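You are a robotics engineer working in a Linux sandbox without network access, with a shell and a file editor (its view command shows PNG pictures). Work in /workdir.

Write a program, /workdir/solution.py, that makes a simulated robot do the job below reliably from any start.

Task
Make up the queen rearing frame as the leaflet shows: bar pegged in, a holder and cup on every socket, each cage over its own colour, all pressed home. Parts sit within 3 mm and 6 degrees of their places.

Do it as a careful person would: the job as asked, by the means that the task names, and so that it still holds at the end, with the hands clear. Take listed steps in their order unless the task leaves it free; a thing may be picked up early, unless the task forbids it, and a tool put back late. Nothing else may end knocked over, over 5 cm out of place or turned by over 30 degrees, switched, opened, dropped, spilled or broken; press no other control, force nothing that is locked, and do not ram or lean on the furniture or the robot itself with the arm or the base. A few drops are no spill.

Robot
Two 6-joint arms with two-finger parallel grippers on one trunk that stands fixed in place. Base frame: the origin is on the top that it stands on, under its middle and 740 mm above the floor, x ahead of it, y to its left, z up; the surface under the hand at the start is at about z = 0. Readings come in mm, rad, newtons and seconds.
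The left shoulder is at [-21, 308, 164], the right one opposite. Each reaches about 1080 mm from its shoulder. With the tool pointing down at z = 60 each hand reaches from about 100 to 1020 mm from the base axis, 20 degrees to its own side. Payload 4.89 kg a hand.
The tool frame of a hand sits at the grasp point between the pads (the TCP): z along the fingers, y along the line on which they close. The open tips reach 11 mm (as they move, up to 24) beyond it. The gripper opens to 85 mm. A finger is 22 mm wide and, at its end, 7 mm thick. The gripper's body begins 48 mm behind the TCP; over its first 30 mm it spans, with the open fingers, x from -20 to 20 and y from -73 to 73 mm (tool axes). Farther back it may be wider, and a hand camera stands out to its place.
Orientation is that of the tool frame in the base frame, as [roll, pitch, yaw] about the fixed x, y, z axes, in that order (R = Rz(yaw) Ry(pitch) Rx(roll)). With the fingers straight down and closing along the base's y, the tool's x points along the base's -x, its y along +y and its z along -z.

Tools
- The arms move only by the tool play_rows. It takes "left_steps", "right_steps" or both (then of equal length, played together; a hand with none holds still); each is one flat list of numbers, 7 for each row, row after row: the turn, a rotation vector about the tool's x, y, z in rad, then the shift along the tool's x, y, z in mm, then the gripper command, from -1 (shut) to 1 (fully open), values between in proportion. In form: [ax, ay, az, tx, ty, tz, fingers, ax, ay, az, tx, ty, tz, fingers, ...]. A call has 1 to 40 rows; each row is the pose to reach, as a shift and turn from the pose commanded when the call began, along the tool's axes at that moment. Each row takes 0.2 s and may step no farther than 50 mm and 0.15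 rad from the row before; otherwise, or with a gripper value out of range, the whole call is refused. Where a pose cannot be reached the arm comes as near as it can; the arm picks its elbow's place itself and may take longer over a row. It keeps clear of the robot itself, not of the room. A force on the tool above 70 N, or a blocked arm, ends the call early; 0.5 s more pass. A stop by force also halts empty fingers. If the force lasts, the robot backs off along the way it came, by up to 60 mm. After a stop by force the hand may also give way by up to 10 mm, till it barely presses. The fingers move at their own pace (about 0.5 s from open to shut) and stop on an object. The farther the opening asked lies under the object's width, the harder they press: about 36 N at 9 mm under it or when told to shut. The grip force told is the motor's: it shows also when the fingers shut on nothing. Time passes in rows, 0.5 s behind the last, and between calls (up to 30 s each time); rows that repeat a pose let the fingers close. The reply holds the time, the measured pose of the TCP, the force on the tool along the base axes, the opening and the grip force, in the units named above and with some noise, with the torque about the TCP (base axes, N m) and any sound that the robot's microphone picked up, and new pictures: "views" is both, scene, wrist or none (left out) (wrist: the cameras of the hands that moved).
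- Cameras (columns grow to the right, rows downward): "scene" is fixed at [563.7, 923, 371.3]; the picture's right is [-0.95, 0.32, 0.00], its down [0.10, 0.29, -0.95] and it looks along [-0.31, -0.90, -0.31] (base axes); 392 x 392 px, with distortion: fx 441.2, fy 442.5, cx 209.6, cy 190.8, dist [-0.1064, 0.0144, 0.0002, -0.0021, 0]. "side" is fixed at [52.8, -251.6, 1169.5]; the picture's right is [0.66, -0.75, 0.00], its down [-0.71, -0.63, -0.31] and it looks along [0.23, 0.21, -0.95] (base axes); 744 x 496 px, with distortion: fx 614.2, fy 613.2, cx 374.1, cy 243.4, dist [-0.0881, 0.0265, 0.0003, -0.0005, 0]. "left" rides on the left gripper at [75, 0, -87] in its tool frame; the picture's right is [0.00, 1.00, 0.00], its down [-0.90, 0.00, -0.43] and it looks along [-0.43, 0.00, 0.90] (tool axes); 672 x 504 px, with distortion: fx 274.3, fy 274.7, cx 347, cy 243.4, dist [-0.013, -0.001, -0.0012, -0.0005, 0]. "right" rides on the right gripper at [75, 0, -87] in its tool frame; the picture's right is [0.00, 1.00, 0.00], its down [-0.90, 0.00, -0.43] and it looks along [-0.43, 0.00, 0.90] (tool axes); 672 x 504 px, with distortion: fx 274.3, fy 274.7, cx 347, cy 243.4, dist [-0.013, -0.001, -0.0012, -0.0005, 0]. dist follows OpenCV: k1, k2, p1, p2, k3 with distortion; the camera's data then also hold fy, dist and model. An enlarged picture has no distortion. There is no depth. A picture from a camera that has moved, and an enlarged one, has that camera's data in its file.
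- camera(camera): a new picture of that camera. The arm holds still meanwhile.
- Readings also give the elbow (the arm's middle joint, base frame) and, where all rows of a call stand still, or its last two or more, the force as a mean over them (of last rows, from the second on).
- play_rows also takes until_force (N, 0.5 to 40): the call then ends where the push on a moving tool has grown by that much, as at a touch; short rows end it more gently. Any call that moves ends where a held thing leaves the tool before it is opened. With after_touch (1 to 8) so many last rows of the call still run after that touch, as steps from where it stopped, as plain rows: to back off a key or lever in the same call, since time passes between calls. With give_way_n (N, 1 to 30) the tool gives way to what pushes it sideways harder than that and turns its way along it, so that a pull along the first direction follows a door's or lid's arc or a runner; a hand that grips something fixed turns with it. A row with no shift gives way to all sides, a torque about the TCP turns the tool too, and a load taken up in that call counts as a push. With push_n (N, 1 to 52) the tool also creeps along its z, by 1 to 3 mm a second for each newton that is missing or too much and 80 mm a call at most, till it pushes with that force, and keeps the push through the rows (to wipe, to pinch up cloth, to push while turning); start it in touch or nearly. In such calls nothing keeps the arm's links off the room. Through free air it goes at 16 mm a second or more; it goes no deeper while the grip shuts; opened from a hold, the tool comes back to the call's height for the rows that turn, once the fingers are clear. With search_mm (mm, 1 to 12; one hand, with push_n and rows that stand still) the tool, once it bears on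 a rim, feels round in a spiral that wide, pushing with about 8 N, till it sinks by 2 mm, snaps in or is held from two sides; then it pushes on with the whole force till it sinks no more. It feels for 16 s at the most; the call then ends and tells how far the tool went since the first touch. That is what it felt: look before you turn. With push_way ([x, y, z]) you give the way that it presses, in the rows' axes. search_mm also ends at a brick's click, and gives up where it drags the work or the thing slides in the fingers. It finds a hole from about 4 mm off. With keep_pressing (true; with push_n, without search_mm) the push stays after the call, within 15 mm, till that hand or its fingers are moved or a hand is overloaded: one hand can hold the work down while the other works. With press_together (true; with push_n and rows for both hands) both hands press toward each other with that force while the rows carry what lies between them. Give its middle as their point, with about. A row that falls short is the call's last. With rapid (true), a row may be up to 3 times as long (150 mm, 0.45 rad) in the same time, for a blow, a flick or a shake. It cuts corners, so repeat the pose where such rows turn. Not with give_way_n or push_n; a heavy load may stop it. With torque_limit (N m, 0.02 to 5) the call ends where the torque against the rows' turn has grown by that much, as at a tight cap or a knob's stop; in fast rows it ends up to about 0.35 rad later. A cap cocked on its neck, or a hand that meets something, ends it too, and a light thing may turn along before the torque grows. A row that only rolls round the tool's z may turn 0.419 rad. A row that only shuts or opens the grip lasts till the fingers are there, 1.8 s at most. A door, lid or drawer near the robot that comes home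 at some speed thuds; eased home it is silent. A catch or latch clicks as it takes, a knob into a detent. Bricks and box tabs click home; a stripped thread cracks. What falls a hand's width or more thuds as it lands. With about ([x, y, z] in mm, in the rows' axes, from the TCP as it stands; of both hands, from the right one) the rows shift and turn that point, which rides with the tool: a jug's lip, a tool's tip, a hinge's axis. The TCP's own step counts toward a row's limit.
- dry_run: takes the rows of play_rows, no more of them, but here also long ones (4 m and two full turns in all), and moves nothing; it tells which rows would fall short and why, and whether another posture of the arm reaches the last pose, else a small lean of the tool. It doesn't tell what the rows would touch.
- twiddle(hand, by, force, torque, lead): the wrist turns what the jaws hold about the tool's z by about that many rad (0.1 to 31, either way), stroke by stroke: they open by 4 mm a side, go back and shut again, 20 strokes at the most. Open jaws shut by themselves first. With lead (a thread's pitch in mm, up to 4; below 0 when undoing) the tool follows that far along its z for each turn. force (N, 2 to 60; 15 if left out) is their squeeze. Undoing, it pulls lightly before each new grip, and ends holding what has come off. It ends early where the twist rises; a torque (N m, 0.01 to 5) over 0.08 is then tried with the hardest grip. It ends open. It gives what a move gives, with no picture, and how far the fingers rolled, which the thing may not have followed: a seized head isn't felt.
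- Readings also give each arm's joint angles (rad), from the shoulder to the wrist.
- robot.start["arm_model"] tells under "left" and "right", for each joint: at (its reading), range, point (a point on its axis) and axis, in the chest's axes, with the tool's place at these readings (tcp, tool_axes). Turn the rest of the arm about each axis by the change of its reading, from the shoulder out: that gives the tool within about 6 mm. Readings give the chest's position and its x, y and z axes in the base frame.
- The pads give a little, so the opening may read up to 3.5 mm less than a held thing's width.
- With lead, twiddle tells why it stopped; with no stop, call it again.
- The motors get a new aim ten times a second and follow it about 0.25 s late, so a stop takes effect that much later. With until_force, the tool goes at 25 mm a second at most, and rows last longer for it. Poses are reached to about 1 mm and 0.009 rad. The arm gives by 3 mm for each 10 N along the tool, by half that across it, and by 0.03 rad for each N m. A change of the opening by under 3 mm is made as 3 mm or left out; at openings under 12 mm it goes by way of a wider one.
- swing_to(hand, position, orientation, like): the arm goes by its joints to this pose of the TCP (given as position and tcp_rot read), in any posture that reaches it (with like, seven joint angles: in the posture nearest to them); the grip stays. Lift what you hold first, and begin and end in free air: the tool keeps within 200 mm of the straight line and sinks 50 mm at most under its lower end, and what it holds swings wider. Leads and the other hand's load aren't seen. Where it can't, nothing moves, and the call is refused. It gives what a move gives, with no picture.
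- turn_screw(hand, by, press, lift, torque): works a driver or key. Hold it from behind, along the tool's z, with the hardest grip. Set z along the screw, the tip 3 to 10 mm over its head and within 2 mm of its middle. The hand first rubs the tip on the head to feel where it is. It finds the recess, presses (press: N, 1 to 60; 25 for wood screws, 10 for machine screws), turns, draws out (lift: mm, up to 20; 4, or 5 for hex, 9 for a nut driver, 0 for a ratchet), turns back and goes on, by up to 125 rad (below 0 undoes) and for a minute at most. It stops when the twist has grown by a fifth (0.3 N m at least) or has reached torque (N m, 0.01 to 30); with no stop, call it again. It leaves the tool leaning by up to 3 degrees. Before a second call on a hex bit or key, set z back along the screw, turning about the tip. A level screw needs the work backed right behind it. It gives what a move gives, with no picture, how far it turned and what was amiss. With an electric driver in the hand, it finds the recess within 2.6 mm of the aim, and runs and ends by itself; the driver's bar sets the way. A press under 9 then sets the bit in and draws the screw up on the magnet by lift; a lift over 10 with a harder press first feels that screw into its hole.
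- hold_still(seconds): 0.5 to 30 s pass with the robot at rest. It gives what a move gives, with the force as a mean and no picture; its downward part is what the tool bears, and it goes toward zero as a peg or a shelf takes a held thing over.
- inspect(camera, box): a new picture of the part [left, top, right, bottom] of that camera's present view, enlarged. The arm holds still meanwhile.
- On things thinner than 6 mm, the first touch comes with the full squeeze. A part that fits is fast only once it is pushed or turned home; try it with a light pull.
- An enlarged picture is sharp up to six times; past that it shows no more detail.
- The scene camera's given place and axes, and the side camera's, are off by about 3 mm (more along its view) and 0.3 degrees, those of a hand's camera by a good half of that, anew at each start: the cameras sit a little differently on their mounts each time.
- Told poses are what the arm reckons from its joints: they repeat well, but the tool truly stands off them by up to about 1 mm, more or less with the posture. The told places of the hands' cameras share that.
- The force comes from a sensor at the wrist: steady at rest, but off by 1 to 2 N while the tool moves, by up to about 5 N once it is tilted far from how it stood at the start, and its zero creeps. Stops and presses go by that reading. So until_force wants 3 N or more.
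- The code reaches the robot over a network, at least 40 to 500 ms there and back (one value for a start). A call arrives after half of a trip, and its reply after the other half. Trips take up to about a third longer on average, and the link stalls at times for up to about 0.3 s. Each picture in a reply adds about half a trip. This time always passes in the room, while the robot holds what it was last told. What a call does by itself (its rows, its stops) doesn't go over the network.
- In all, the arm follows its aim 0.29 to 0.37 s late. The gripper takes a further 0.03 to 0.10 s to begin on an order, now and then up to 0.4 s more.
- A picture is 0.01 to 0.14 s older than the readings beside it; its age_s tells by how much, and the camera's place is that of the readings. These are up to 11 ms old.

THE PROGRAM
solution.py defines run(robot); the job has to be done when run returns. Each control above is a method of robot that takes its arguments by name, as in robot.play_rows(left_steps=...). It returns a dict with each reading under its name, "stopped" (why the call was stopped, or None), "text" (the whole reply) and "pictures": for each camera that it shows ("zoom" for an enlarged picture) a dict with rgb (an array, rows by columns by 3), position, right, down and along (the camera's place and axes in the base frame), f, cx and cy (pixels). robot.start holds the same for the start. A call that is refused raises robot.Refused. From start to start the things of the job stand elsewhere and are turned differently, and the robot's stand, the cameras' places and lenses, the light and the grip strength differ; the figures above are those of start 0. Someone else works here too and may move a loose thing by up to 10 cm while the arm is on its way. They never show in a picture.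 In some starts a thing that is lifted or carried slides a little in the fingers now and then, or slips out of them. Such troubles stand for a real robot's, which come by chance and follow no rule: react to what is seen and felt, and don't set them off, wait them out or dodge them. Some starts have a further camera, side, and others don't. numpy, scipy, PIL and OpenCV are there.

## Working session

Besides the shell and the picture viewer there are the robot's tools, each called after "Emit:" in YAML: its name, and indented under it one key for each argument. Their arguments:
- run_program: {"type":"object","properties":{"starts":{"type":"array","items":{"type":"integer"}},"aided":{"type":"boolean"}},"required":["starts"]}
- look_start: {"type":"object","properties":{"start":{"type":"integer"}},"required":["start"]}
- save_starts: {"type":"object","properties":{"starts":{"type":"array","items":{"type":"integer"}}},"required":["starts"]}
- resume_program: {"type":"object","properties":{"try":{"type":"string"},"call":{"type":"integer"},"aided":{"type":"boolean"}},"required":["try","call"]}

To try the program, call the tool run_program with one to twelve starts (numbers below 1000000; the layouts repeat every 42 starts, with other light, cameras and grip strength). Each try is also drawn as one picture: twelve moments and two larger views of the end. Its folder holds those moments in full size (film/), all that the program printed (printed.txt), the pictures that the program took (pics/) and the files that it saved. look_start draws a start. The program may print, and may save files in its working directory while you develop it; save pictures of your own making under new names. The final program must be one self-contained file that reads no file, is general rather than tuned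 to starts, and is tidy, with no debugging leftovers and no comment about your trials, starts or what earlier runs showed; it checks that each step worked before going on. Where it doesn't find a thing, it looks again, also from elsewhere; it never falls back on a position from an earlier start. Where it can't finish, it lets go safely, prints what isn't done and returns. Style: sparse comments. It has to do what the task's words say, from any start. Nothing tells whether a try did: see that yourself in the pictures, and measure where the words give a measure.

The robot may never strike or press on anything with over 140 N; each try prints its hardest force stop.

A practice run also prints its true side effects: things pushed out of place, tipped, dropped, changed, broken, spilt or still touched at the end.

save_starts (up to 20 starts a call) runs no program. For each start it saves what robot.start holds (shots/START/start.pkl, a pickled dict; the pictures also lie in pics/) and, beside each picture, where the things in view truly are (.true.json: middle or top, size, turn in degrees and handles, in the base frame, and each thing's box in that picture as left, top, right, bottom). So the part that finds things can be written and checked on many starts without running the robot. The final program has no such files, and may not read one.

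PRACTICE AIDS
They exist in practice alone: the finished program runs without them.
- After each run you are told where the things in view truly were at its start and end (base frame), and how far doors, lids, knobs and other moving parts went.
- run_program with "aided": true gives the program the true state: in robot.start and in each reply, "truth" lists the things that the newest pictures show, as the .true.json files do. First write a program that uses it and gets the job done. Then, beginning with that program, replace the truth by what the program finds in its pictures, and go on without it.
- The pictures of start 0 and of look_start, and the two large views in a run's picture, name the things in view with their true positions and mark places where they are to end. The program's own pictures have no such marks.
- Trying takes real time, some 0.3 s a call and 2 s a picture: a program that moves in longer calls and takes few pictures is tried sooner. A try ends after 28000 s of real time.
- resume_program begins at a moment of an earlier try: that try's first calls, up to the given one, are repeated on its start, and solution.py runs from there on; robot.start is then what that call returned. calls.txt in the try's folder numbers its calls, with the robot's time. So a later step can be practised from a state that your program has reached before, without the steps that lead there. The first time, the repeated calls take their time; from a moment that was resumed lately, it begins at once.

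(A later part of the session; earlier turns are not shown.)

View /workdir/tmp/a.png

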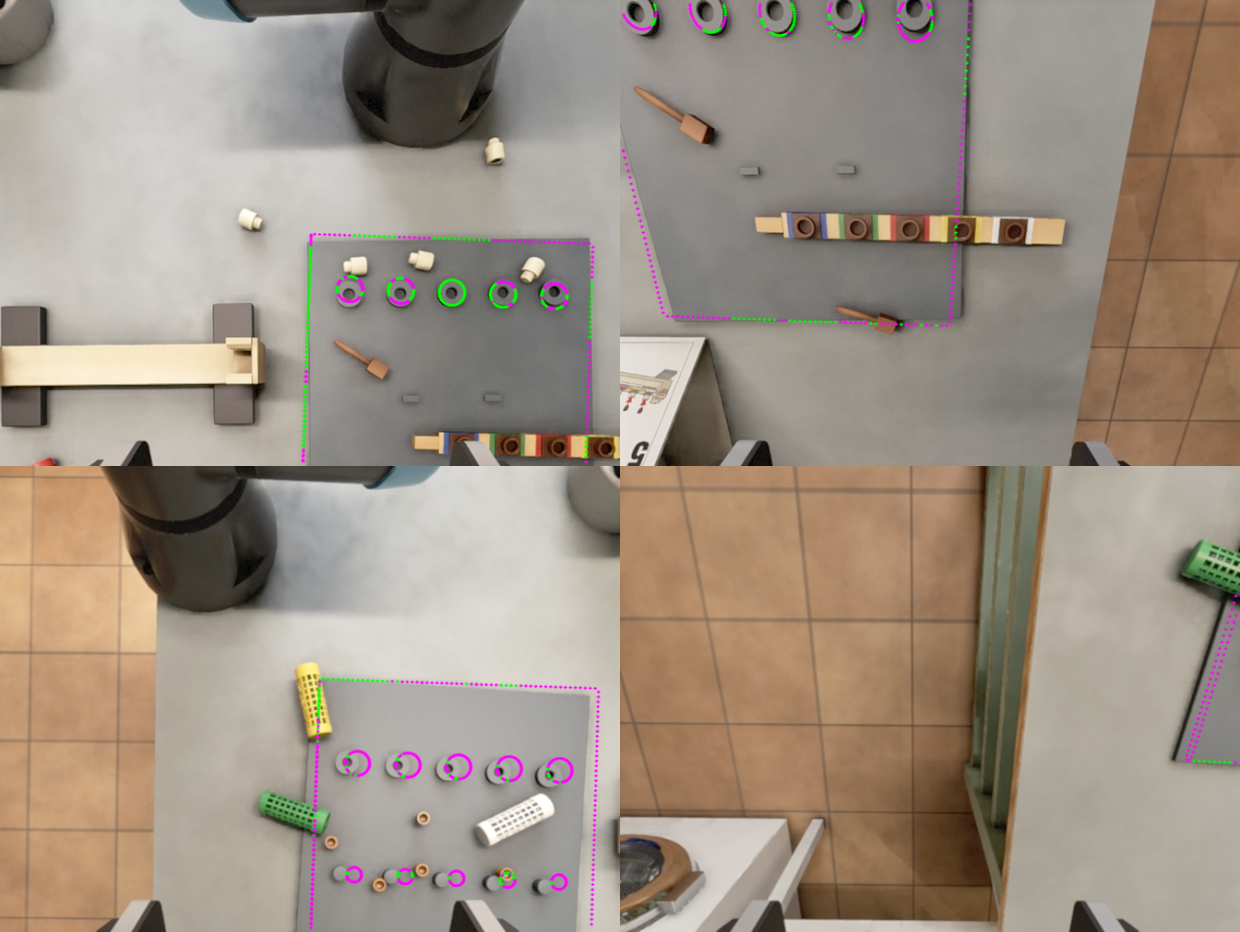

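```bash
cd /workdir && wc -l src/*.py && cat build.sh
```

```text
    94 src/10_geometry.py
   224 src/20_shapes.py
   144 src/30_vision.py
   107 src/35_chart.py
   154 src/40_kinematics.py
   235 src/45_scene.py
    84 src/47_closeup.py
   247 src/50_hand.py
   212 src/55_plan.py
   198 src/60_sight.py
   344 src/70_job.py
  2043 total
#!/bin/bash
# build.sh dev|final
cd /workdir
python3 - "$@" <<'PY'
import glob,re,sys
s="\n\n\n".join(open(f).read().strip("\n") for f in sorted(glob.glob('src/*.py')))+"\n"
if sys.argv[1]=='dev': s+=open('dev/log.py').read()+"".join(open(f).read() for f in sys.argv[2:])
else:
    s="".join(l for l in s.splitlines(True) if not re.match(r'\s*(log|keep)\(',l))
open('solution.py','w').write(s); compile(s,'solution.py','exec')
PY
```

```bash
cd /workdir && cat src/70_job.py
```

```text
SQUEEZE = {"bar": 12, "peg": 12, "holder": 12, "cup": 4, "cage": 4}
LIMIT_IN_FINGERS = {"bar": 6, "holder": 24, "cup": 7, "cage": 7}
TRIES = 9


class Job:
    """Fills the seats in the leaflet's order, and looks again whenever a step goes wrong."""

    def __init__(self, robot):
        self.scene = Scene()
        self.hands = left, right = [Hand(robot, name, self.scene) for name in ("left", "right")]
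        left.other, right.other = right, left
        self.sight = Sight(self.scene, self.hands)

    def work(self):
        self.survey()
        for _ in range(3):
            while seat := self.next_seat():
                seat.tries += 1
                log("SEAT", seat.name, seat.tries)
                try:
                    self.serve(seat)
                except Setback as trouble:
                    print(f"{seat.name}: {trouble}; looking again")
                    log("SETBACK", trouble)
                    self.recover(trouble)
            if self.inspect():
                return

    def next_seat(self):
        for seat in self.scene.seats:
            if not seat.part and seat.tries < TRIES and (seat.needs is None or seat.needs.part):
                return seat
        return None

    def survey(self):
        for left in range(3, -1, -1):
            try:
                return self.sight.survey()
            except Setback as trouble:
                log("SURVEY SETBACK", trouble)
                if not left:
                    raise

    def serve(self, seat):
        """Puts a part in the seat, or else moves one to where it can be taken for that."""
        wanted = lambda: [part for part in self.scene.loose() if (part.kind, part.colour) == (seat.kind, seat.colour)]
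        if not wanted():
            self.survey()
        parts = sorted(wanted(), key=lambda part: norm(part.middle - self.scene.frame[:3, 3]))
        if not parts:
            raise Setback("no such part is to be seen")
        part, hand, grasp, goal = self.choose(parts, seat)
        if hand is None:
            for hand in self.hands:
                hand.barred.clear()
            raise PartLost(parts[seat.tries % len(parts)], "lies where the fingers cannot take it")
        self.pick(hand, grasp, part, max(0.6 - 0.05 * seat.tries, SURE))
        if goal is None:
            self.fit(hand, seat)
        else:
            log("   staging to", goal[:3, 3], goal[:3, 2])
            self.set_down(hand, Planner(self.scene, part).placing(hand, grasp.hold, grasp.width, goal)[1])

    def choose(self, parts, seat):
        """The part, hand and grasp to go on with, and the goal on the table if the part cannot go straight to the seat."""
        least, best = np.inf, (None,) * 4
        for part in parts:
            if least > 6:
                cost, hand, grasp = Planner(self.scene, part).direct(self.hands, seat)
                log("    direct", cost)
                if cost + 4 * part.troubles < least:
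                    least, best = cost + 4 * part.troubles, (part, hand, grasp, None)
        for part in parts:
            if least > 13:
                cost, *plan = Planner(self.scene, part).staging(self.hands, seat)
                log("    staging", cost)
                if cost + 2 < least:
                    least, best = cost + 2, (part, *plan)
        return best

    def pick(self, hand, grasp, part, least_share):
        log("   pick", part, part.middle, part.T[:3, 2], hand.name, "tool", grasp.T[:3, 2], "hold", grasp.hold[:3, 2], grasp.hold[:3, 3], "open", grasp.opening - grasp.width, "short", grasp.short)
        part.troubles += 1
        on_part = inverse(part.T) @ grasp.T
        hand.other.park()
        hand.travel(shifted(grasp.T, 60 * grasp.up), grasp.opening)
        for height in (14, 0):
            if not self.sight.follow(hand, part, least_share - 0.08 * (height == 0)):
                raise Setback(f"the {part} lies a little differently")
            grasp.T = part.T @ on_part
            hand.approach(shifted(grasp.T, height * grasp.up), 8 if height else 2)
        miss = carry(inverse(hand.T), grasp.T[:3, 3]) * (1, 0, 1)
        hand.rest(max(grasp.width - SQUEEZE[part.kind], 0))
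        hand.rest()
        log("    grip", miss, hand.width, hand.force)
        if abs(hand.width - grasp.width + 0.3) > 2:
            hand.rest(grasp.opening)
            raise PartLost(part)
        hand.held, hand.hold, hand.grasp = part, shifted(grasp.hold, miss), grasp
        if hand.line(shifted(hand.T, 70 * grasp.up), 20):
            raise Setback(f"the {part} does not come up")

    def let_go(self, hand, up):
        part, hand.held = hand.held, None
        part.T = hand.T @ hand.hold
        hand.rest(hand.grasp.width + 2 * LEEWAY)
        hand.line(shifted(hand.T, 55 * up), 12)
        return part

    def set_down(self, hand, T, up=None):
        """Lays the held part down with the tool at T, and finds how it has come to lie."""
        up = upward(T) if up is None else up
        hand.travel(shifted(T, 50 * up))
        hand.line(shifted(T, 10 * up), 8, until_force=5)
        zero = hand.rest()
        hand.push(-up, (hand.T - T)[:3, 3] @ up + 1.5, 2.0, zero, 2.0)
        part = self.let_go(hand, up)
        self.scene.forget(part)
        self.sight.rescan(part.middle)

    def fit(self, hand, seat):
        """Brings the held part to its seat, puts it in and presses it home."""
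        scene = self.scene
        target = self.aim(hand, seat)
        hand.snapped = False
        {"bar": self.lower_bar, "peg": self.slide_peg}.get(seat.kind, self.plug_in)(hand, seat, target)
        scene.fill(seat, self.let_go(hand, upward(hand.T)))
        try:
            self.confirm(seat) if seat.kind == "peg" else self.press(hand, seat)
        except Setback:
            if seat.part:
                self.confirm(seat)
            raise

    def aim(self, hand, seat):
        """Hovers high over the seat and checks the hold. Gives the pose on the frame that the part is to take."""
        scene, part = self.scene, hand.held
        for _ in range(3):
            _, T = Planner(scene, part).seating(hand, hand.hold, hand.grasp, seat)
            if T is None:
                break
            target, frame = inverse(scene.frame) @ T @ hand.hold, scene.frame
            aside = -50 * np.sign(frame[0, 1]) * frame[:3, 1] * (seat.kind == "bar")
            hand.travel(shifted(self.tool_for(hand, frame, target, seat, seat.depth + 5), 45 * Z + aside))
            view = hand.view(carry(hand.T @ hand.hold, (0, 0, LENGTH.get(part.kind, 0) / 2)), LENGTH.get(part.kind, 300) + 35)
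            slid = self.sight.in_hand(hand, view)
            self.sight.frame_past(hand, view, ["frame", "bar"], 3.0, True)
            if slid < 1.5 and apart(frame, scene.frame)[0] < 4:
                return target
        raise Setback(f"the {part} sits badly in the fingers")

    def tool_for(self, hand, frame, target, seat, short):
        return frame @ shifted(target, (short - hand.grasp.short) * seat.out) @ inverse(hand.hold)

    def sight_in(self, hand, seat):
        """Looks at the held part and its seat together. Gives the frame's pose as this hand sees it."""
        span = {"bar": 330, "peg": 120, "cage": 130}.get(seat.kind, 90)
        view = hand.view(carry(hand.T @ hand.hold, (0, 0, LENGTH.get(seat.kind, 0) / 4)), span)
        self.sight.in_hand(hand, view)
        if seat.kind == "bar":
            return self.scene.frame
        kinds = ["frame", "bar"] if seat.kind == "peg" else ["bar", "holder", "cup"]
        return self.sight.frame_past(hand, view, kinds, 1.0, seat.kind == "peg")

    def lower_bar(self, hand, seat, target):
        """The bar is as long as its gap, so one end goes in first and is set against its wall before the other follows."""
        def path(frame, x, z, tilt):
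            end = carry(target, (132, 0, 0))
            return frame @ shifted(turned(target, tilt * Y, end), vec(x, 0, z - SLOT_FLOOR)) @ inverse(hand.hold)

        hand.line(path(self.scene.frame, -2.5, POST_TOP + 30, 0.05), 15)
        hand.approach(path(self.scene.frame, -2.5, POST_TOP + 5, 0.05), 8)
        frame = self.sight_in(hand, seat)
        hand.approach(path(frame, -2.5, POST_TOP + 3, 0.05))
        zero = hand.rest()
        try:
            for x, tilt in ((-2.5, 0.05), (1.5, 0.05), (1.5, 0), (0.9, 0)):
                if hand.line(path(frame, x, 72, tilt), 1.5, until_force=9):
                    raise Setback("the bar catches on a post")
                log("      bar", hand.rest() - zero, hand.T[:3, 3] - path(frame, x, 72, tilt)[:3, 3])
            home = path(frame, 0.9, SLOT_FLOOR, 0)
            place, _ = hand.push(-Z, hand.T[2, 3] - home[2, 3] + 1, LIMIT_IN_FINGERS["bar"], zero, 4.0)
            if place[2] - home[2, 3] > 5:
                raise Setback("the bar sticks in the slots")
        except Setback:
            hand.line(shifted(hand.T, 45 * Z), 8)
            raise

    def slide_peg(self, hand, seat, target):
        """The frame slides at a light push, so the peg goes in by short steps and its way is judged from pictures."""
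        frame, short = self.scene.frame, seat.depth + 4
        hand.approach(self.tool_for(hand, frame, target, seat, short), 8)
        frame, lifts = self.sight_in(hand, seat), [0, 1.2, -1.2, 0]
        for _ in range(9):
            out = frame[:3, :3] @ seat.out
            hand.approach(shifted(self.tool_for(hand, frame, target, seat, short), lifts[0] * Z * (short > seat.depth)), 3)
            zero = hand.rest() if short > seat.depth else zero
            hand.push(-out, short + 1.2, 2.2, zero, 3.5)
            frame = self.sight_in(hand, seat)
            short = (hand.T[:3, 3] - self.tool_for(hand, frame, target, seat, 0)[:3, 3]) @ out
            log("    peg short", short)
            if short < 1.0:
                return
            if short > seat.depth - 3:
                short, lifts = seat.depth + 4, lifts[1:]
                if not lifts:
                    break
        hand.line(shifted(hand.T, (seat.depth + 8) * out), 4)
        raise Setback("the peg does not go through its holes")

    def plug_in(self, hand, seat, target):
        """Sets a holder, cup or cage on its mate, and tries a little to the sides if it stands on the rim."""
        frame, short = self.scene.frame, hand.grasp.short
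        hand.approach(self.tool_for(hand, frame, target, seat, seat.depth + 5), 8)
        for ahead, aside in (0, 0), (1.6, 0), (-1.6, 0), (0, 1.6), (0, -1.6):
            frame = self.sight_in(hand, seat)
            sideways = hand.T[:3, 1] * (1, 1, 0)
            home = shifted(self.tool_for(hand, frame, target, seat, 0), aside * sideways + ahead * np.cross(sideways, Z))
            hand.approach(shifted(home, (seat.depth + 2.5) * Z))
            zero = hand.rest()
            if seat.depth > 10 and not hand.line(shifted(home, 6 * Z), 2.5, until_force=5):
                hand.rest()
            place, load = hand.push(-Z, hand.T[2, 3] - home[2, 3] - short + 0.5, LIMIT_IN_FINGERS[seat.kind], zero)
            log("    plug", place - home[:3, 3], load)
            if hand.snapped or place[2] - home[2, 3] < 4.5:
                return
            hand.line(shifted(home, (seat.depth + 5) * Z), 5)
        raise Setback(f"the {hand.held} does not go in")

    def press(self, hand, seat):
        """Presses a part home with the shut fingertips, which also tells its height."""
        part, snapped = seat.part, hand.snapped
        top = seat.T @ pose((0, 0, LENGTH.get(part.kind, SOCKET_TOP)))
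        planner = Planner(self.scene, part)
        for hand in hand, hand.other:
            T = planner.pressing(hand, (self.scene.frame @ top)[:3, 3])
            if T is not None:
                break
        else:
            raise Setback("there is no room to press")
        on_frame = inverse(self.scene.frame) @ T
        hand.other.park()
        hand.travel(shifted(T, 40 * Z), 0)
        view = hand.view(part.middle, 330 if part.kind == "bar" else LENGTH[part.kind] + 90)
        frame = self.sight.fit_frame([view], ["frame"] if part.kind == "bar" else ["bar"], 2.1 if part.kind == "bar" else 1.0)
        if self.sight.stands(seat, view, frame) is None:
            self.confirm(seat)
            hand.other.park()
            hand.travel(shifted(T, 40 * Z), 0)
        T = frame @ on_frame
        hand.approach(shifted(T, 8 * Z), 8)
        zero = hand.rest()
        for limit in (12,) if part.kind == "bar" else (48, 58):
            hand.snapped = snapped
            place, load = hand.push(-Z, hand.T[2, 3] - T[2, 3] + 3, limit, zero, 4.0)
            height, snapped = place[2] - T[2, 3], hand.snapped
            log("    PRESS", part.kind, round(height, 1), round(load, 1), "snap" * snapped)
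            if snapped or load < 5 or part.kind == "cup" and height < 1.5:
                break
        hand.line(shifted(T, 40 * Z), 12)
        if load < 5 or height > 2.2:
            self.unseat(seat)
            raise Setback(f"the {part} is not home")

    def confirm(self, seat):
        """Checks a filled seat from two sides, and frees it if its part is not there."""
        across = bearing(self.scene.frame[:3, 1])
        looks = ((0.0, None), (0.6, across)) if seat.kind == "peg" else ((0.8, across), (0.5, across + np.pi))
        for slant, azimuth in looks:
            view = self.sight.look(seat.part.middle, slant, LENGTH.get(seat.kind, 220) + 80, azimuth)
            if view:
                frame = self.sight.fit_frame([view], ["frame"] if seat.kind in ("bar", "peg") else ["frame", "bar"], 2.1)
                if self.sight.stands(seat, view, frame) is not None:
                    return
        part = seat.part
        self.unseat(seat)
        raise Setback(f"the {part} is not in its place")

    def unseat(self, seat):
        part = seat.part
        self.scene.forget(part)
        self.sight.rescan(part.middle)

    def inspect(self):
        """Looks the finished frame over. Tells whether all that was put in is still in place."""
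        good = True
        for seat in self.scene.seats:
            if seat.part and seat.kind in ("peg", "cage"):
                try:
                    self.confirm(seat)
                except Setback as trouble:
                    print(f"{seat.name}: {trouble}; looking again")
                    self.recover(trouble)
                    good = False
        return good

    def recover(self, trouble):
        """Gets the hands clear and empty, and brings the scene up to date."""
        for _ in range(3):
            try:
                for hand in self.hands:
                    self.clear(hand)
                if isinstance(trouble, PartLost) and trouble.part in self.scene.parts:
                    self.scene.forget(trouble.part)
                    self.sight.rescan(trouble.part.middle)
                elif isinstance(trouble, FrameLost):
                    self.survey()
                return
            except Setback as more:
                log("RECOVERY SETBACK", more)
                trouble = more if isinstance(more, FrameLost) else trouble

    def clear(self, hand):
        part, where = hand.held, hand.T[:3, 3]
        if part and hand.width < hand.grasp.width - 2.5:
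            hand.held = None
            self.scene.forget(part)
        if hand.travel_room(hand.q, self.scene.obstacles(without=[hand.held]), hand.other.q) < 15 and hand.T[2, 3] < 200:
            hand.line(shifted(hand.T, 55 * Z), 10, until_force=15)
        if hand.held:
            self.set_down(hand, hand.grasp.T, hand.grasp.up)
        elif part:
            self.sight.rescan(where)

    def leave(self):
        """Lays down what is still held, parks the arms and tells what is not done."""
        for step in (self.clear, Hand.park, Hand.park):
            for hand in self.hands:
                try:
                    step(hand)
                except Setback as trouble:
                    print(trouble)
        missing = [seat.name for seat in self.scene.seats if not seat.part]
        print("Not done: " + ", ".join(missing) if missing else "The frame is made up.")


def run(robot):
    job = Job(robot)
    try:
        job.work()
    except Setback as trouble:
        print(f"Giving up: {trouble}")
    job.leave()
```

```bash
cd /workdir && cat src/10_geometry.py src/20_shapes.py src/30_vision.py
```

```text
"""Makes up the queen rearing frame: bar, pegs, holders, cups and cages, in the leaflet's order.

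Lengths are in mm and angles in rad. A pose is a 4 x 4 matrix in the base frame.
"""
import copy
import functools
import heapq
import itertools

import cv2
import numpy as np
from scipy import ndimage, optimize
from scipy.spatial.transform import Rotation

X, Y, Z = np.eye(3)
norm = np.linalg.norm


def vec(*values):
    return np.array(values, float)


def unit(v):
    return v / max(norm(v), 1e-12)


def heading(angle):
    return vec(np.cos(angle), np.sin(angle), 0)


def bearing(v):
    return np.arctan2(v[1], v[0])


def wrap(angle):
    return (angle + np.pi) % (2 * np.pi) - np.pi


def between(a, b):
    return np.arccos(np.clip(unit(a) @ unit(b), -1, 1))


def turn(rotvec):
    return cv2.Rodrigues(np.asarray(rotvec, float))[0]


def rotvec(matrix):
    return Rotation.from_matrix(matrix[:3, :3]).as_rotvec()


def pose(place=(0, 0, 0), axes=np.eye(3)):
    T = np.eye(4)
    T[:3, :3], T[:3, 3] = axes, place
    return T


def inverse(T):
    return pose(-T[:3, :3].T @ T[:3, 3], T[:3, :3].T)


def carry(T, points):
    return np.asarray(points, float) @ T[:3, :3].T + T[:3, 3]


def shifted(T, by):
    return pose(T[:3, 3] + by, T[:3, :3])


def turned(T, by, about):
    R = turn(by)
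    return pose(about + R @ (T[:3, 3] - about), R @ T[:3, :3])


def axes_along(z, y_hint):
    z = unit(z)
    x = np.cross(y_hint, z)
    x = unit(x if norm(x) > 1e-6 else np.cross(np.roll(z, 1) * (1, -1, 2), z))
    return np.column_stack([x, np.cross(z, x), z])


def swing(a, b):
    """The least turn that takes direction a to direction b."""
    return unit(np.cross(a, b)) * between(a, b)


def blend(A, B, share):
    step = rotvec(B[:3, :3] @ A[:3, :3].T)
    return pose(A[:3, 3] + share * (B[:3, 3] - A[:3, 3]), turn(step * share) @ A[:3, :3])


def apart(A, B):
    return norm(A[:3, 3] - B[:3, 3]), norm(rotvec(A[:3, :3].T @ B[:3, :3]))


class Shape:
    """A rigid thing in its own frame: the edges that a camera sees, and the convex pieces that hide them."""

    def __init__(self, pitch):
        self.pitch = pitch
        self.points, self.tangents = np.zeros((0, 3)), np.zeros((0, 3))
        self.cones, self.pieces, self.hulls, self.boxes, self.barrels = [], [], [], [], []

    def _add(self, points, tangents):
        self.points = np.vstack([self.points, points])
        self.tangents = np.vstack([self.tangents, np.broadcast_to(tangents, points.shape)])

    def line(self, a, b):
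        a, b = vec(*a), vec(*b)
        n = max(2, int(norm(b - a) / self.pitch))
        self._add(a + np.outer((np.arange(n) + 0.7) / (n + 0.4), b - a), unit(b - a))

    def circle(self, centre, radius, u=X, v=Y, pitch=None):
        t = np.linspace(0, 2 * np.pi, max(16, int(7 * radius / (pitch or self.pitch))), endpoint=False)[:, None]
        self._add(vec(*centre) + radius * (np.cos(t) * u + np.sin(t) * v), np.cos(t) * v - np.sin(t) * u)

    def box(self, a, b, edges=False):
        low, high = np.minimum(a, b).astype(float), np.maximum(a, b).astype(float)
        corners = np.array(list(itertools.product(*zip(low, high))))
        self.boxes.append((low, high))
        self.hulls.append(corners)
        self.pieces.append(np.column_stack([np.vstack([np.eye(3), -np.eye(3)]), np.r_[high, -low] - 0.1]))
        if edges:
            for p, q in itertools.combinations(corners, 2):
                if np.count_nonzero(p - q) == 1:
                    self.line(p, q)

    def lathe(self, profile, at=(0, 0), outlined=True):
        """A convex solid round z, from (z, radius) pairs."""
        t = np.linspace(0, 2 * np.pi, 16, endpoint=False)
        ring, at = np.column_stack([np.cos(t), np.sin(t), 0 * t]), vec(*at, 0)
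        planes = [[0, 0, -1, -profile[0][0] - 0.05], [0, 0, 1, profile[-1][0] - 0.05]]
        for (z0, r0), (z1, r1) in zip(profile, profile[1:]):
            slope = (r1 - r0) / (z1 - z0)
            planes += list(np.column_stack([ring - slope * Z, ring @ at + 0.975 * r0 - 0.05 - slope * z0]))
            if outlined and z1 - z0 > 2.5:
                self.cones.append((at, z0, r0, z1, r1))
        self.pieces.append(np.array(planes))
        self.barrels.append((max(r for _, r in profile), profile[0][0], profile[-1][0], at[:2]))
        self.hulls.append(np.vstack([at + r * ring + z * Z for z, r in profile]))

    def mount(self, other, at, edges=True):
        """Adds another shape, shifted to a place."""
        at = vec(*at)
        self.pieces += [np.column_stack([p[:, :3], p[:, 3] + p[:, :3] @ at]) for p in other.pieces]
        self.hulls += [hull + at for hull in other.hulls]
        if edges:
            self._add(other.points + at, other.tangents)
            self.cones += [(c + at * (1, 1, 0), z0 + at[2], r0, z1 + at[2], r1) for c, z0, r0, z1, r1 in other.cones]

    def hides(self, points, eye):
        hidden = np.zeros(len(points), bool)
        for planes in self.pieces:
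            room = planes[:, 3] - points @ planes[:, :3].T
            rate = (eye - points) @ planes[:, :3].T
            t = room / np.where(np.abs(rate) < 1e-9, 1e-9, rate)
            enter = np.where(rate <= -1e-9, t, 0).max(1).clip(0)
            hidden |= enter < np.where(rate > -1e-9, t, 1).min(1).clip(None, 1)
        return hidden

    def edges(self, eye):
        """The points of the creases and outlines that show from eye, and their tangents."""
        points, tangents = [self.points], [self.tangents]
        for at, z0, r0, z1, r1 in self.cones:
            d = eye - at
            reach = (r0 + (r1 - r0) * (d[2] - z0) / (z1 - z0)) / max(np.hypot(d[0], d[1]), 1e-6)
            if abs(reach) < 0.9:
                n = max(2, int((z1 - z0) / self.pitch))
                share = ((np.arange(n) + 0.5) / n)[:, None]
                for side in (-1, 1):
                    out = heading(bearing(d) + side * np.arccos(reach))
                    a, b = at + r0 * out + z0 * Z, at + r1 * out + z1 * Z
                    points.append(a + share * (b - a))
                    tangents.append(np.tile(unit(b - a), (n, 1)))
        points, tangents = np.vstack(points), np.vstack(tangents)
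        seen = ~self.hides(points, eye)
        return points[seen], tangents[seen]


# The frame's x runs to its narrow slot and the pegs enter from -y. The bar's x runs to its tongue.
# A small part's origin is the end that goes in first, and its z points back from there.
COLOURS = ("blue", "green", "red", "yellow", "white")
SOCKETS = (88.0, 44.0, 0.0, -44.0, -88.0)
POST_IN, POST_OUT, FRAME_END, FRAME_HALF, POST_TOP = 112.0, 132.5, 137.0, 18.5, 82.0
SLOT_FLOOR, RAIL_TOP, HOLE_X, HOLE_Z = 50.0, 25.8, 122.0, 66.6
SLOTS = (1, 6.5), (-1, 10.5)
SOCKET_TOP = 22.0

# The bench is the table with its two mats and the leaflet. Its origin lies midway between the mats.
TABLE = (-426, -600), (365, 600)
MATS, MAT_HALF, MAT_TOP = (305, -305), (145, 140), 8.0
FIXTURES = [(x, y + step, radius, top) for step in range(-100, 101, 50)
            for x, y, radius, top in ((-90, 305, 12.5, 14), (-60, -305, 12, 14), (50, -305, 7.2, 18))]
PEG_RESTS = (265, 345)
LEAFLET = pose((160, 0, 2), turn(-np.pi / 3 * Y))


def make_bench(mats):
    s = Shape(5.0)
    for y in mats:
        s.box((-MAT_HALF[0], y - MAT_HALF[1], 0), (MAT_HALF[0], y + MAT_HALF[1], MAT_TOP), edges=True)
    for x, y, radius, top in FIXTURES:
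        s.circle((x, y, top), radius, pitch=1.5)
    return s


def make_leaflet():
    s = Shape(5.0)
    s.box((-2, -212, -8), (308, 212, 1))
    return s


def make_frame():
    s = Shape(2.0)
    s.box((-FRAME_END, -FRAME_HALF, 12), (FRAME_END, FRAME_HALF, RAIL_TOP))
    for end, slot in SLOTS:
        inner, outer, wall = end * POST_IN, end * POST_OUT, end * FRAME_END
        s.box((end * 85, -60, 0), (end * 125, 60, 12))
        s.box((inner, -FRAME_HALF, RAIL_TOP), (outer, FRAME_HALF, SLOT_FLOOR))
        s.box((outer, -FRAME_HALF, RAIL_TOP), (wall, FRAME_HALF, 78))
        s.line((wall, -FRAME_HALF, 78), (wall, FRAME_HALF, 78))
        for side in (1, -1):
            y = side * FRAME_HALF
            s.box((inner, side * slot, SLOT_FLOOR), (outer, y, POST_TOP))
            s.line((inner, y, POST_TOP), (outer, y, POST_TOP))
            s.line((inner, y, RAIL_TOP), (inner, y, POST_TOP))
            s.line((wall, y, 12), (wall, y, 78))
            s.line((outer, y, 78), (wall, y, 78))
            s.line((0, y, RAIL_TOP), (inner, y, RAIL_TOP))
            s.line((0, y, 12), (wall, y, 12))
            s.circle((end * HOLE_X, y, HOLE_Z), 3.6, X, Z)
            for x in (inner, outer):
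                s.line((x, side * (slot + 3), POST_TOP), (x, y, POST_TOP))
    return s


def make_slots():
    s = make_frame()
    s.points, s.tangents = np.zeros((0, 3)), np.zeros((0, 3))
    for (end, slot), side in itertools.product(SLOTS, (1, -1)):
        inner, outer = end * POST_IN, end * POST_OUT
        s.line((inner, side * (slot + 3), POST_TOP), (outer, side * (slot + 3), POST_TOP))
        s.line((inner, side * slot, SLOT_FLOOR), (inner, side * slot, 74))
        s.line((inner, side * (slot + 3), POST_TOP), (inner, side * slot, 74))
    return s


def make_bar():
    s = Shape(1.6)
    s.box((-132, -10, 0), (109, 10, 12))
    s.box((109, -6, 0), (132, 6, 12))
    for z in (0, 12):
        s.line((-132, -10, z), (-132, 10, z))
        s.line((132, -6, z), (132, 6, z))
        for side in (1, -1):
            s.line((109, 6 * side, z), (132, 6 * side, z))
            s.line((109, 6 * side, z), (109, 10 * side, z))
            s.line((-132, 10 * side, z), (-106, 10 * side, z))
    for side in (1, -1):
        s.line((-105, 10 * side, 0), (109, 10 * side, 0))
    for x in SOCKETS:
        s.box((x - 12, -10, 12), (x + 12, 10, 15))
        s.lathe([(15, 8.1), (SOCKET_TOP, 8.1)], (x, 0), outlined=False)
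        s.circle((x, 0, SOCKET_TOP), 8.1)
        s.circle((x, 0, SOCKET_TOP), 6.2)
        for side in (1, -1):
            s.line((x + 17 * side, -10, 12), (x + 17 * side, 10, 12))
            s.line((x + 12 * side, -10, 15), (x + 12 * side, 10, 15))
            s.line((x - 12, 10 * side, 15), (x + 12, 10 * side, 15))
            s.line((x + 12 * side, 10, 12), (x + 22 * side, 10, 12))
            s.line((x + 12 * side, -10, 12), (x + 22 * side, -10, 12))
            for y in (-10, 10):
                s.line((x + 17 * side, y, 0), (x + 17 * side, y, 12))
    return s


def make_peg():
    s = Shape(1.0)
    s.box((-7, -7, 41), (7, 7, 59), edges=True)
    s.lathe([(0, 1.5), (5, 3), (41, 3)])
    s.circle((0, 0, 0), 1.5)
    return s


def make_holder():
    s = Shape(0.8)
    s.lathe([(0, 4.0), (1.5, 5.0), (6.8, 5.0)])
    s.lathe([(6.8, 8.0), (19.8, 8.0), (21, 7.15)])
    for z, r in ((0, 4.0), (6.8, 8.0), (21, 7.15), (21, 5.15)):
        s.circle((0, 0, z), r)
    return s


def make_cup():
    s = Shape(0.7)
    s.lathe([(0, 3.0), (1.4, 4.0), (7, 4.0)])
    s.lathe([(7, 5.8), (17.1, 5.8)])
    for z, r in ((0, 3.0), (7, 5.8), (17.1, 5.8), (17.1, 4.5)):
        s.circle((0, 0, z), r)
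    return s


def make_cage():
    s = Shape(1.2)
    s.lathe([(0, 11.75), (11.1, 11.75)])
    s.lathe([(11.1, 11.5), (59.9, 11.5)])
    s.lathe([(59.9, 11.75), (66.5, 11.75), (68, 10.7)])
    for z, r in ((0, 11.75), (0, 9.8), (68, 10.7)):
        s.circle((0, 0, z), r)
    for z in (11.1, 59.9):
        s.circle((0, 0, z), 11.75, pitch=0.6)
    return s


BENCH, STUDS, BOARD = make_bench(MATS), make_bench(()), make_leaflet()
FRAME, SLOT_EDGES, BAR = make_frame(), make_slots(), make_bar()
SHAPES = {"frame": FRAME, "bar": BAR, "peg": make_peg(), "holder": make_holder(), "cup": make_cup(), "cage": make_cage()}


class View:
    """One picture with its camera. tool is the hand's pose then, and mount corrects the camera's place on it."""

    def __init__(self, picture, tool=np.eye(4), mount=np.eye(4), blinds=(), robot=()):
        self.f, self.centre = picture["f"], vec(picture["cx"], picture["cy"])
        self.rgb, self.tool, self.blinds, self.robot = picture["rgb"], tool, list(blinds), robot
        if "dist" in picture:
            ideal = np.array([[self.f, 0, self.centre[0]], [0, self.f, self.centre[1]], [0, 0, 1]])
            lens = ideal.copy()
            lens[1, 1] = picture.get("fy", self.f)
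            self.rgb = cv2.undistort(self.rgb, lens, np.array(picture["dist"], float), None, ideal)
        self.told = pose(picture["position"], axes_along(picture["along"], picture["down"]))
        self.size = vec(self.rgb.shape[1], self.rgb.shape[0])
        self.remount(mount)

    def tones(self):
        return cv2.GaussianBlur((60000 * np.linspace(0, 1, 256) ** 0.6).astype("u2")[self.rgb], (0, 0), 0.9)

    def remount(self, mount):
        self.camera = self.tool @ mount @ inverse(self.tool) @ self.told
        self.eye, self.axes = self.camera[:3, 3], self.camera[:3, :3]

    def behind(self, shape, T):
        """The same picture, with one more thing in it that hides others."""
        view = copy.copy(self)
        view.tones, view.blinds = self.tones, self.blinds + [(shape, T)]
        return view

    def project(self, points):
        local = (points - self.eye) @ self.axes
        depth = np.maximum(local[..., 2], 1.0)
        return self.centre + self.f * local[..., :2] / depth[..., None], depth

    def on_level(self, pixel, z):
        ray = self.axes @ vec(*(np.asarray(pixel) - self.centre) / self.f, 1)
        return self.eye + ray * (z - self.eye[2]) / ray[2]

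    def shows(self, points, margin=3):
        pixels, depth = self.project(points)
        seen = (depth > 20) & (pixels > margin).all(1) & (pixels < self.size - 1 - margin).all(1)
        for shape, T in self.blinds:
            back = inverse(T)
            seen[seen] = ~shape.hides(carry(back, points[seen]), carry(back, self.eye))
        return seen

    def edges(self, shape, T):
        points, tangents = shape.edges(carry(inverse(T), self.eye))
        points, tangents = carry(T, points), tangents @ T[:3, :3].T
        seen = self.shows(points)
        points, tangents = points[seen], tangents[seen]
        pixels, depth = self.project(points)
        along = self.project(points + 0.1 * tangents)[0] - pixels
        length = norm(along, axis=1)
        keep = length * depth > 0.025 * self.f
        along = along[keep] / length[keep, None]
        return points[keep], pixels[keep], along[:, ::-1] * (1, -1), depth[keep]

    def nearest_edges(self, pixels, normals, reach):
        """For each pixel, the way along its normal to the likeliest edge, and that edge's strength (0 to 1)."""
        steps = np.arange(-np.ceil(2 * reach) - 2, np.ceil(2 * reach) + 3)
        grid = pixels[:, None] + steps[:, None] * normals[:, None]
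        profile = 0
        for aside in (-2, 0, 2):
            at = (grid + aside * normals[:, None, ::-1] * (1, -1)).astype("f4")
            profile = profile + cv2.remap(self.tones, at, None, cv2.INTER_LINEAR, borderMode=cv2.BORDER_REPLICATE) / 60000
        slope = norm(profile[:, 2:] - profile[:, :-2], axis=2) / 3
        left, middle, right = slope[:, :-2], slope[:, 1:-1], slope[:, 2:]
        offsets = steps[2:-2] + 0.5 * (left - right) / np.minimum(left - 2 * middle + right, -1e-6)
        strength = np.where((middle >= left) & (middle > right), middle ** 2 / (middle ** 2 + 0.05 ** 2), 0)
        best = np.arange(len(pixels)), (strength * np.exp(-0.5 * (steps[2:-2] / reach) ** 2)).argmax(1)
        return np.where(strength[best] > 0, offsets[best], 0), strength[best]


def edge_terms(shape, T, view, reach):
    """Edge points, how a shift of each moves it across its edge (px per mm), the offsets (px) and their weights."""
    points, pixels, normals, depth = view.edges(shape, T)
    if not len(points):
        return points, points, np.zeros(0), np.zeros(0)
    offsets, strength = view.nearest_edges(pixels, normals, reach)
    inward = -((pixels - view.centre) * normals).sum(1)
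    gains = np.column_stack([view.f * normals, inward]) @ view.axes.T / depth[:, None]
    return points, gains, offsets, strength / (1 + (offsets / (0.6 * reach)) ** 2) ** 2


def fit_edges(shape, T, views, slack, start=2.0, prior=None, pivot=None):
    """Moves pose T until the shape's edges lie on those of the pictures.

    slack holds the moves to allow, one per row: a shift and a turn about pivot, each as large as is likely.
    start is how far off the edges may be at first (mm). Gives the pose and the share of edges that were found.
    """
    prior = T if prior is None else prior
    pivot = shape.points.mean(0) if pivot is None else pivot
    to_moves = np.linalg.pinv(slack.T)
    for reach in np.r_[np.geomspace(start, min(start, 0.2), 7), 0.15, 0.15]:
        centre = carry(T, pivot)
        gone = to_moves @ np.r_[centre - carry(prior, pivot), rotvec(T[:3, :3] @ prior[:3, :3].T)]
        H, g = np.eye(len(slack)), -gone
        for view in views:
            scale = view.f / norm(centre - view.eye)
            points, gains, offsets, weights = edge_terms(shape, T, view, max(1.5, reach * scale))
            J = np.hstack([gains, np.cross(points - centre, gains)]) @ slack.T
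            weights = weights / max(2.0, 0.7 * reach * scale) ** 2
            H, g = H + J.T @ (weights[:, None] * J), g + J.T @ (weights * offsets)
        move = np.linalg.solve(H, g) @ slack
        T = shifted(turned(T, move[3:], centre), move[:3])
    return T, edge_share(shape, T, views)


def edge_share(shape, T, views):
    found = []
    for view in views:
        _, pixels, normals, depth = view.edges(shape, T)
        if len(pixels):
            offsets, strength = view.nearest_edges(pixels, normals, 2.0)
            found.append(strength * np.exp(-0.5 * (offsets / np.maximum(1.2, 0.17 * view.f / depth)) ** 2))
    return np.concatenate(found).mean() if sum(map(len, found)) > 25 else 0.0


def slack_of(shifts, turns):
    return np.array([np.r_[v, 0, 0, 0] for v in shifts] + [np.r_[0, 0, 0, v] for v in turns])


def calibrate(shape, T, views, mount):
    """Finds a hand camera's true place on its hand, from pictures of a thing that stands level on the table."""
    stiffness = 1 / np.r_[20, 20, 0.3, 0.002, 0.002, 0.1, 1.5, 1.5, 2.5, [0.003] * 3] ** 2
    for reach in np.r_[np.geomspace(5, 0.3, 12), 0.3]:
        for view in views:
            view.remount(mount)
        gone = np.r_[0, 0, T[2, 3], swing(Z, T[:3, 2]), mount[:3, 3], rotvec(mount)]
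        H, g = np.diag(stiffness), -stiffness * gone
        for view in views:
            scale = view.f / norm(T[:3, 3] - view.eye)
            points, gains, offsets, weights = edge_terms(shape, T, view, max(1.5, reach * scale))
            R, hand = view.tool[:3, :3], view.tool[:3, 3]
            J = np.hstack([gains, np.cross(points - T[:3, 3], gains), -gains @ R, -np.cross(points - hand, gains) @ R])
            weights = weights * 30 / max(weights.sum(), 30) / max(2.0, 0.4 * reach * scale) ** 2
            H, g = H + J.T @ (weights[:, None] * J), g + J.T @ (weights * offsets)
        move = np.linalg.solve(H, g)
        T = shifted(turned(T, move[3:6], T[:3, 3]), move[:3])
        mount = pose(move[6:9], turn(move[9:])) @ mount
    return (T, mount), edge_share(shape, T, views)
```

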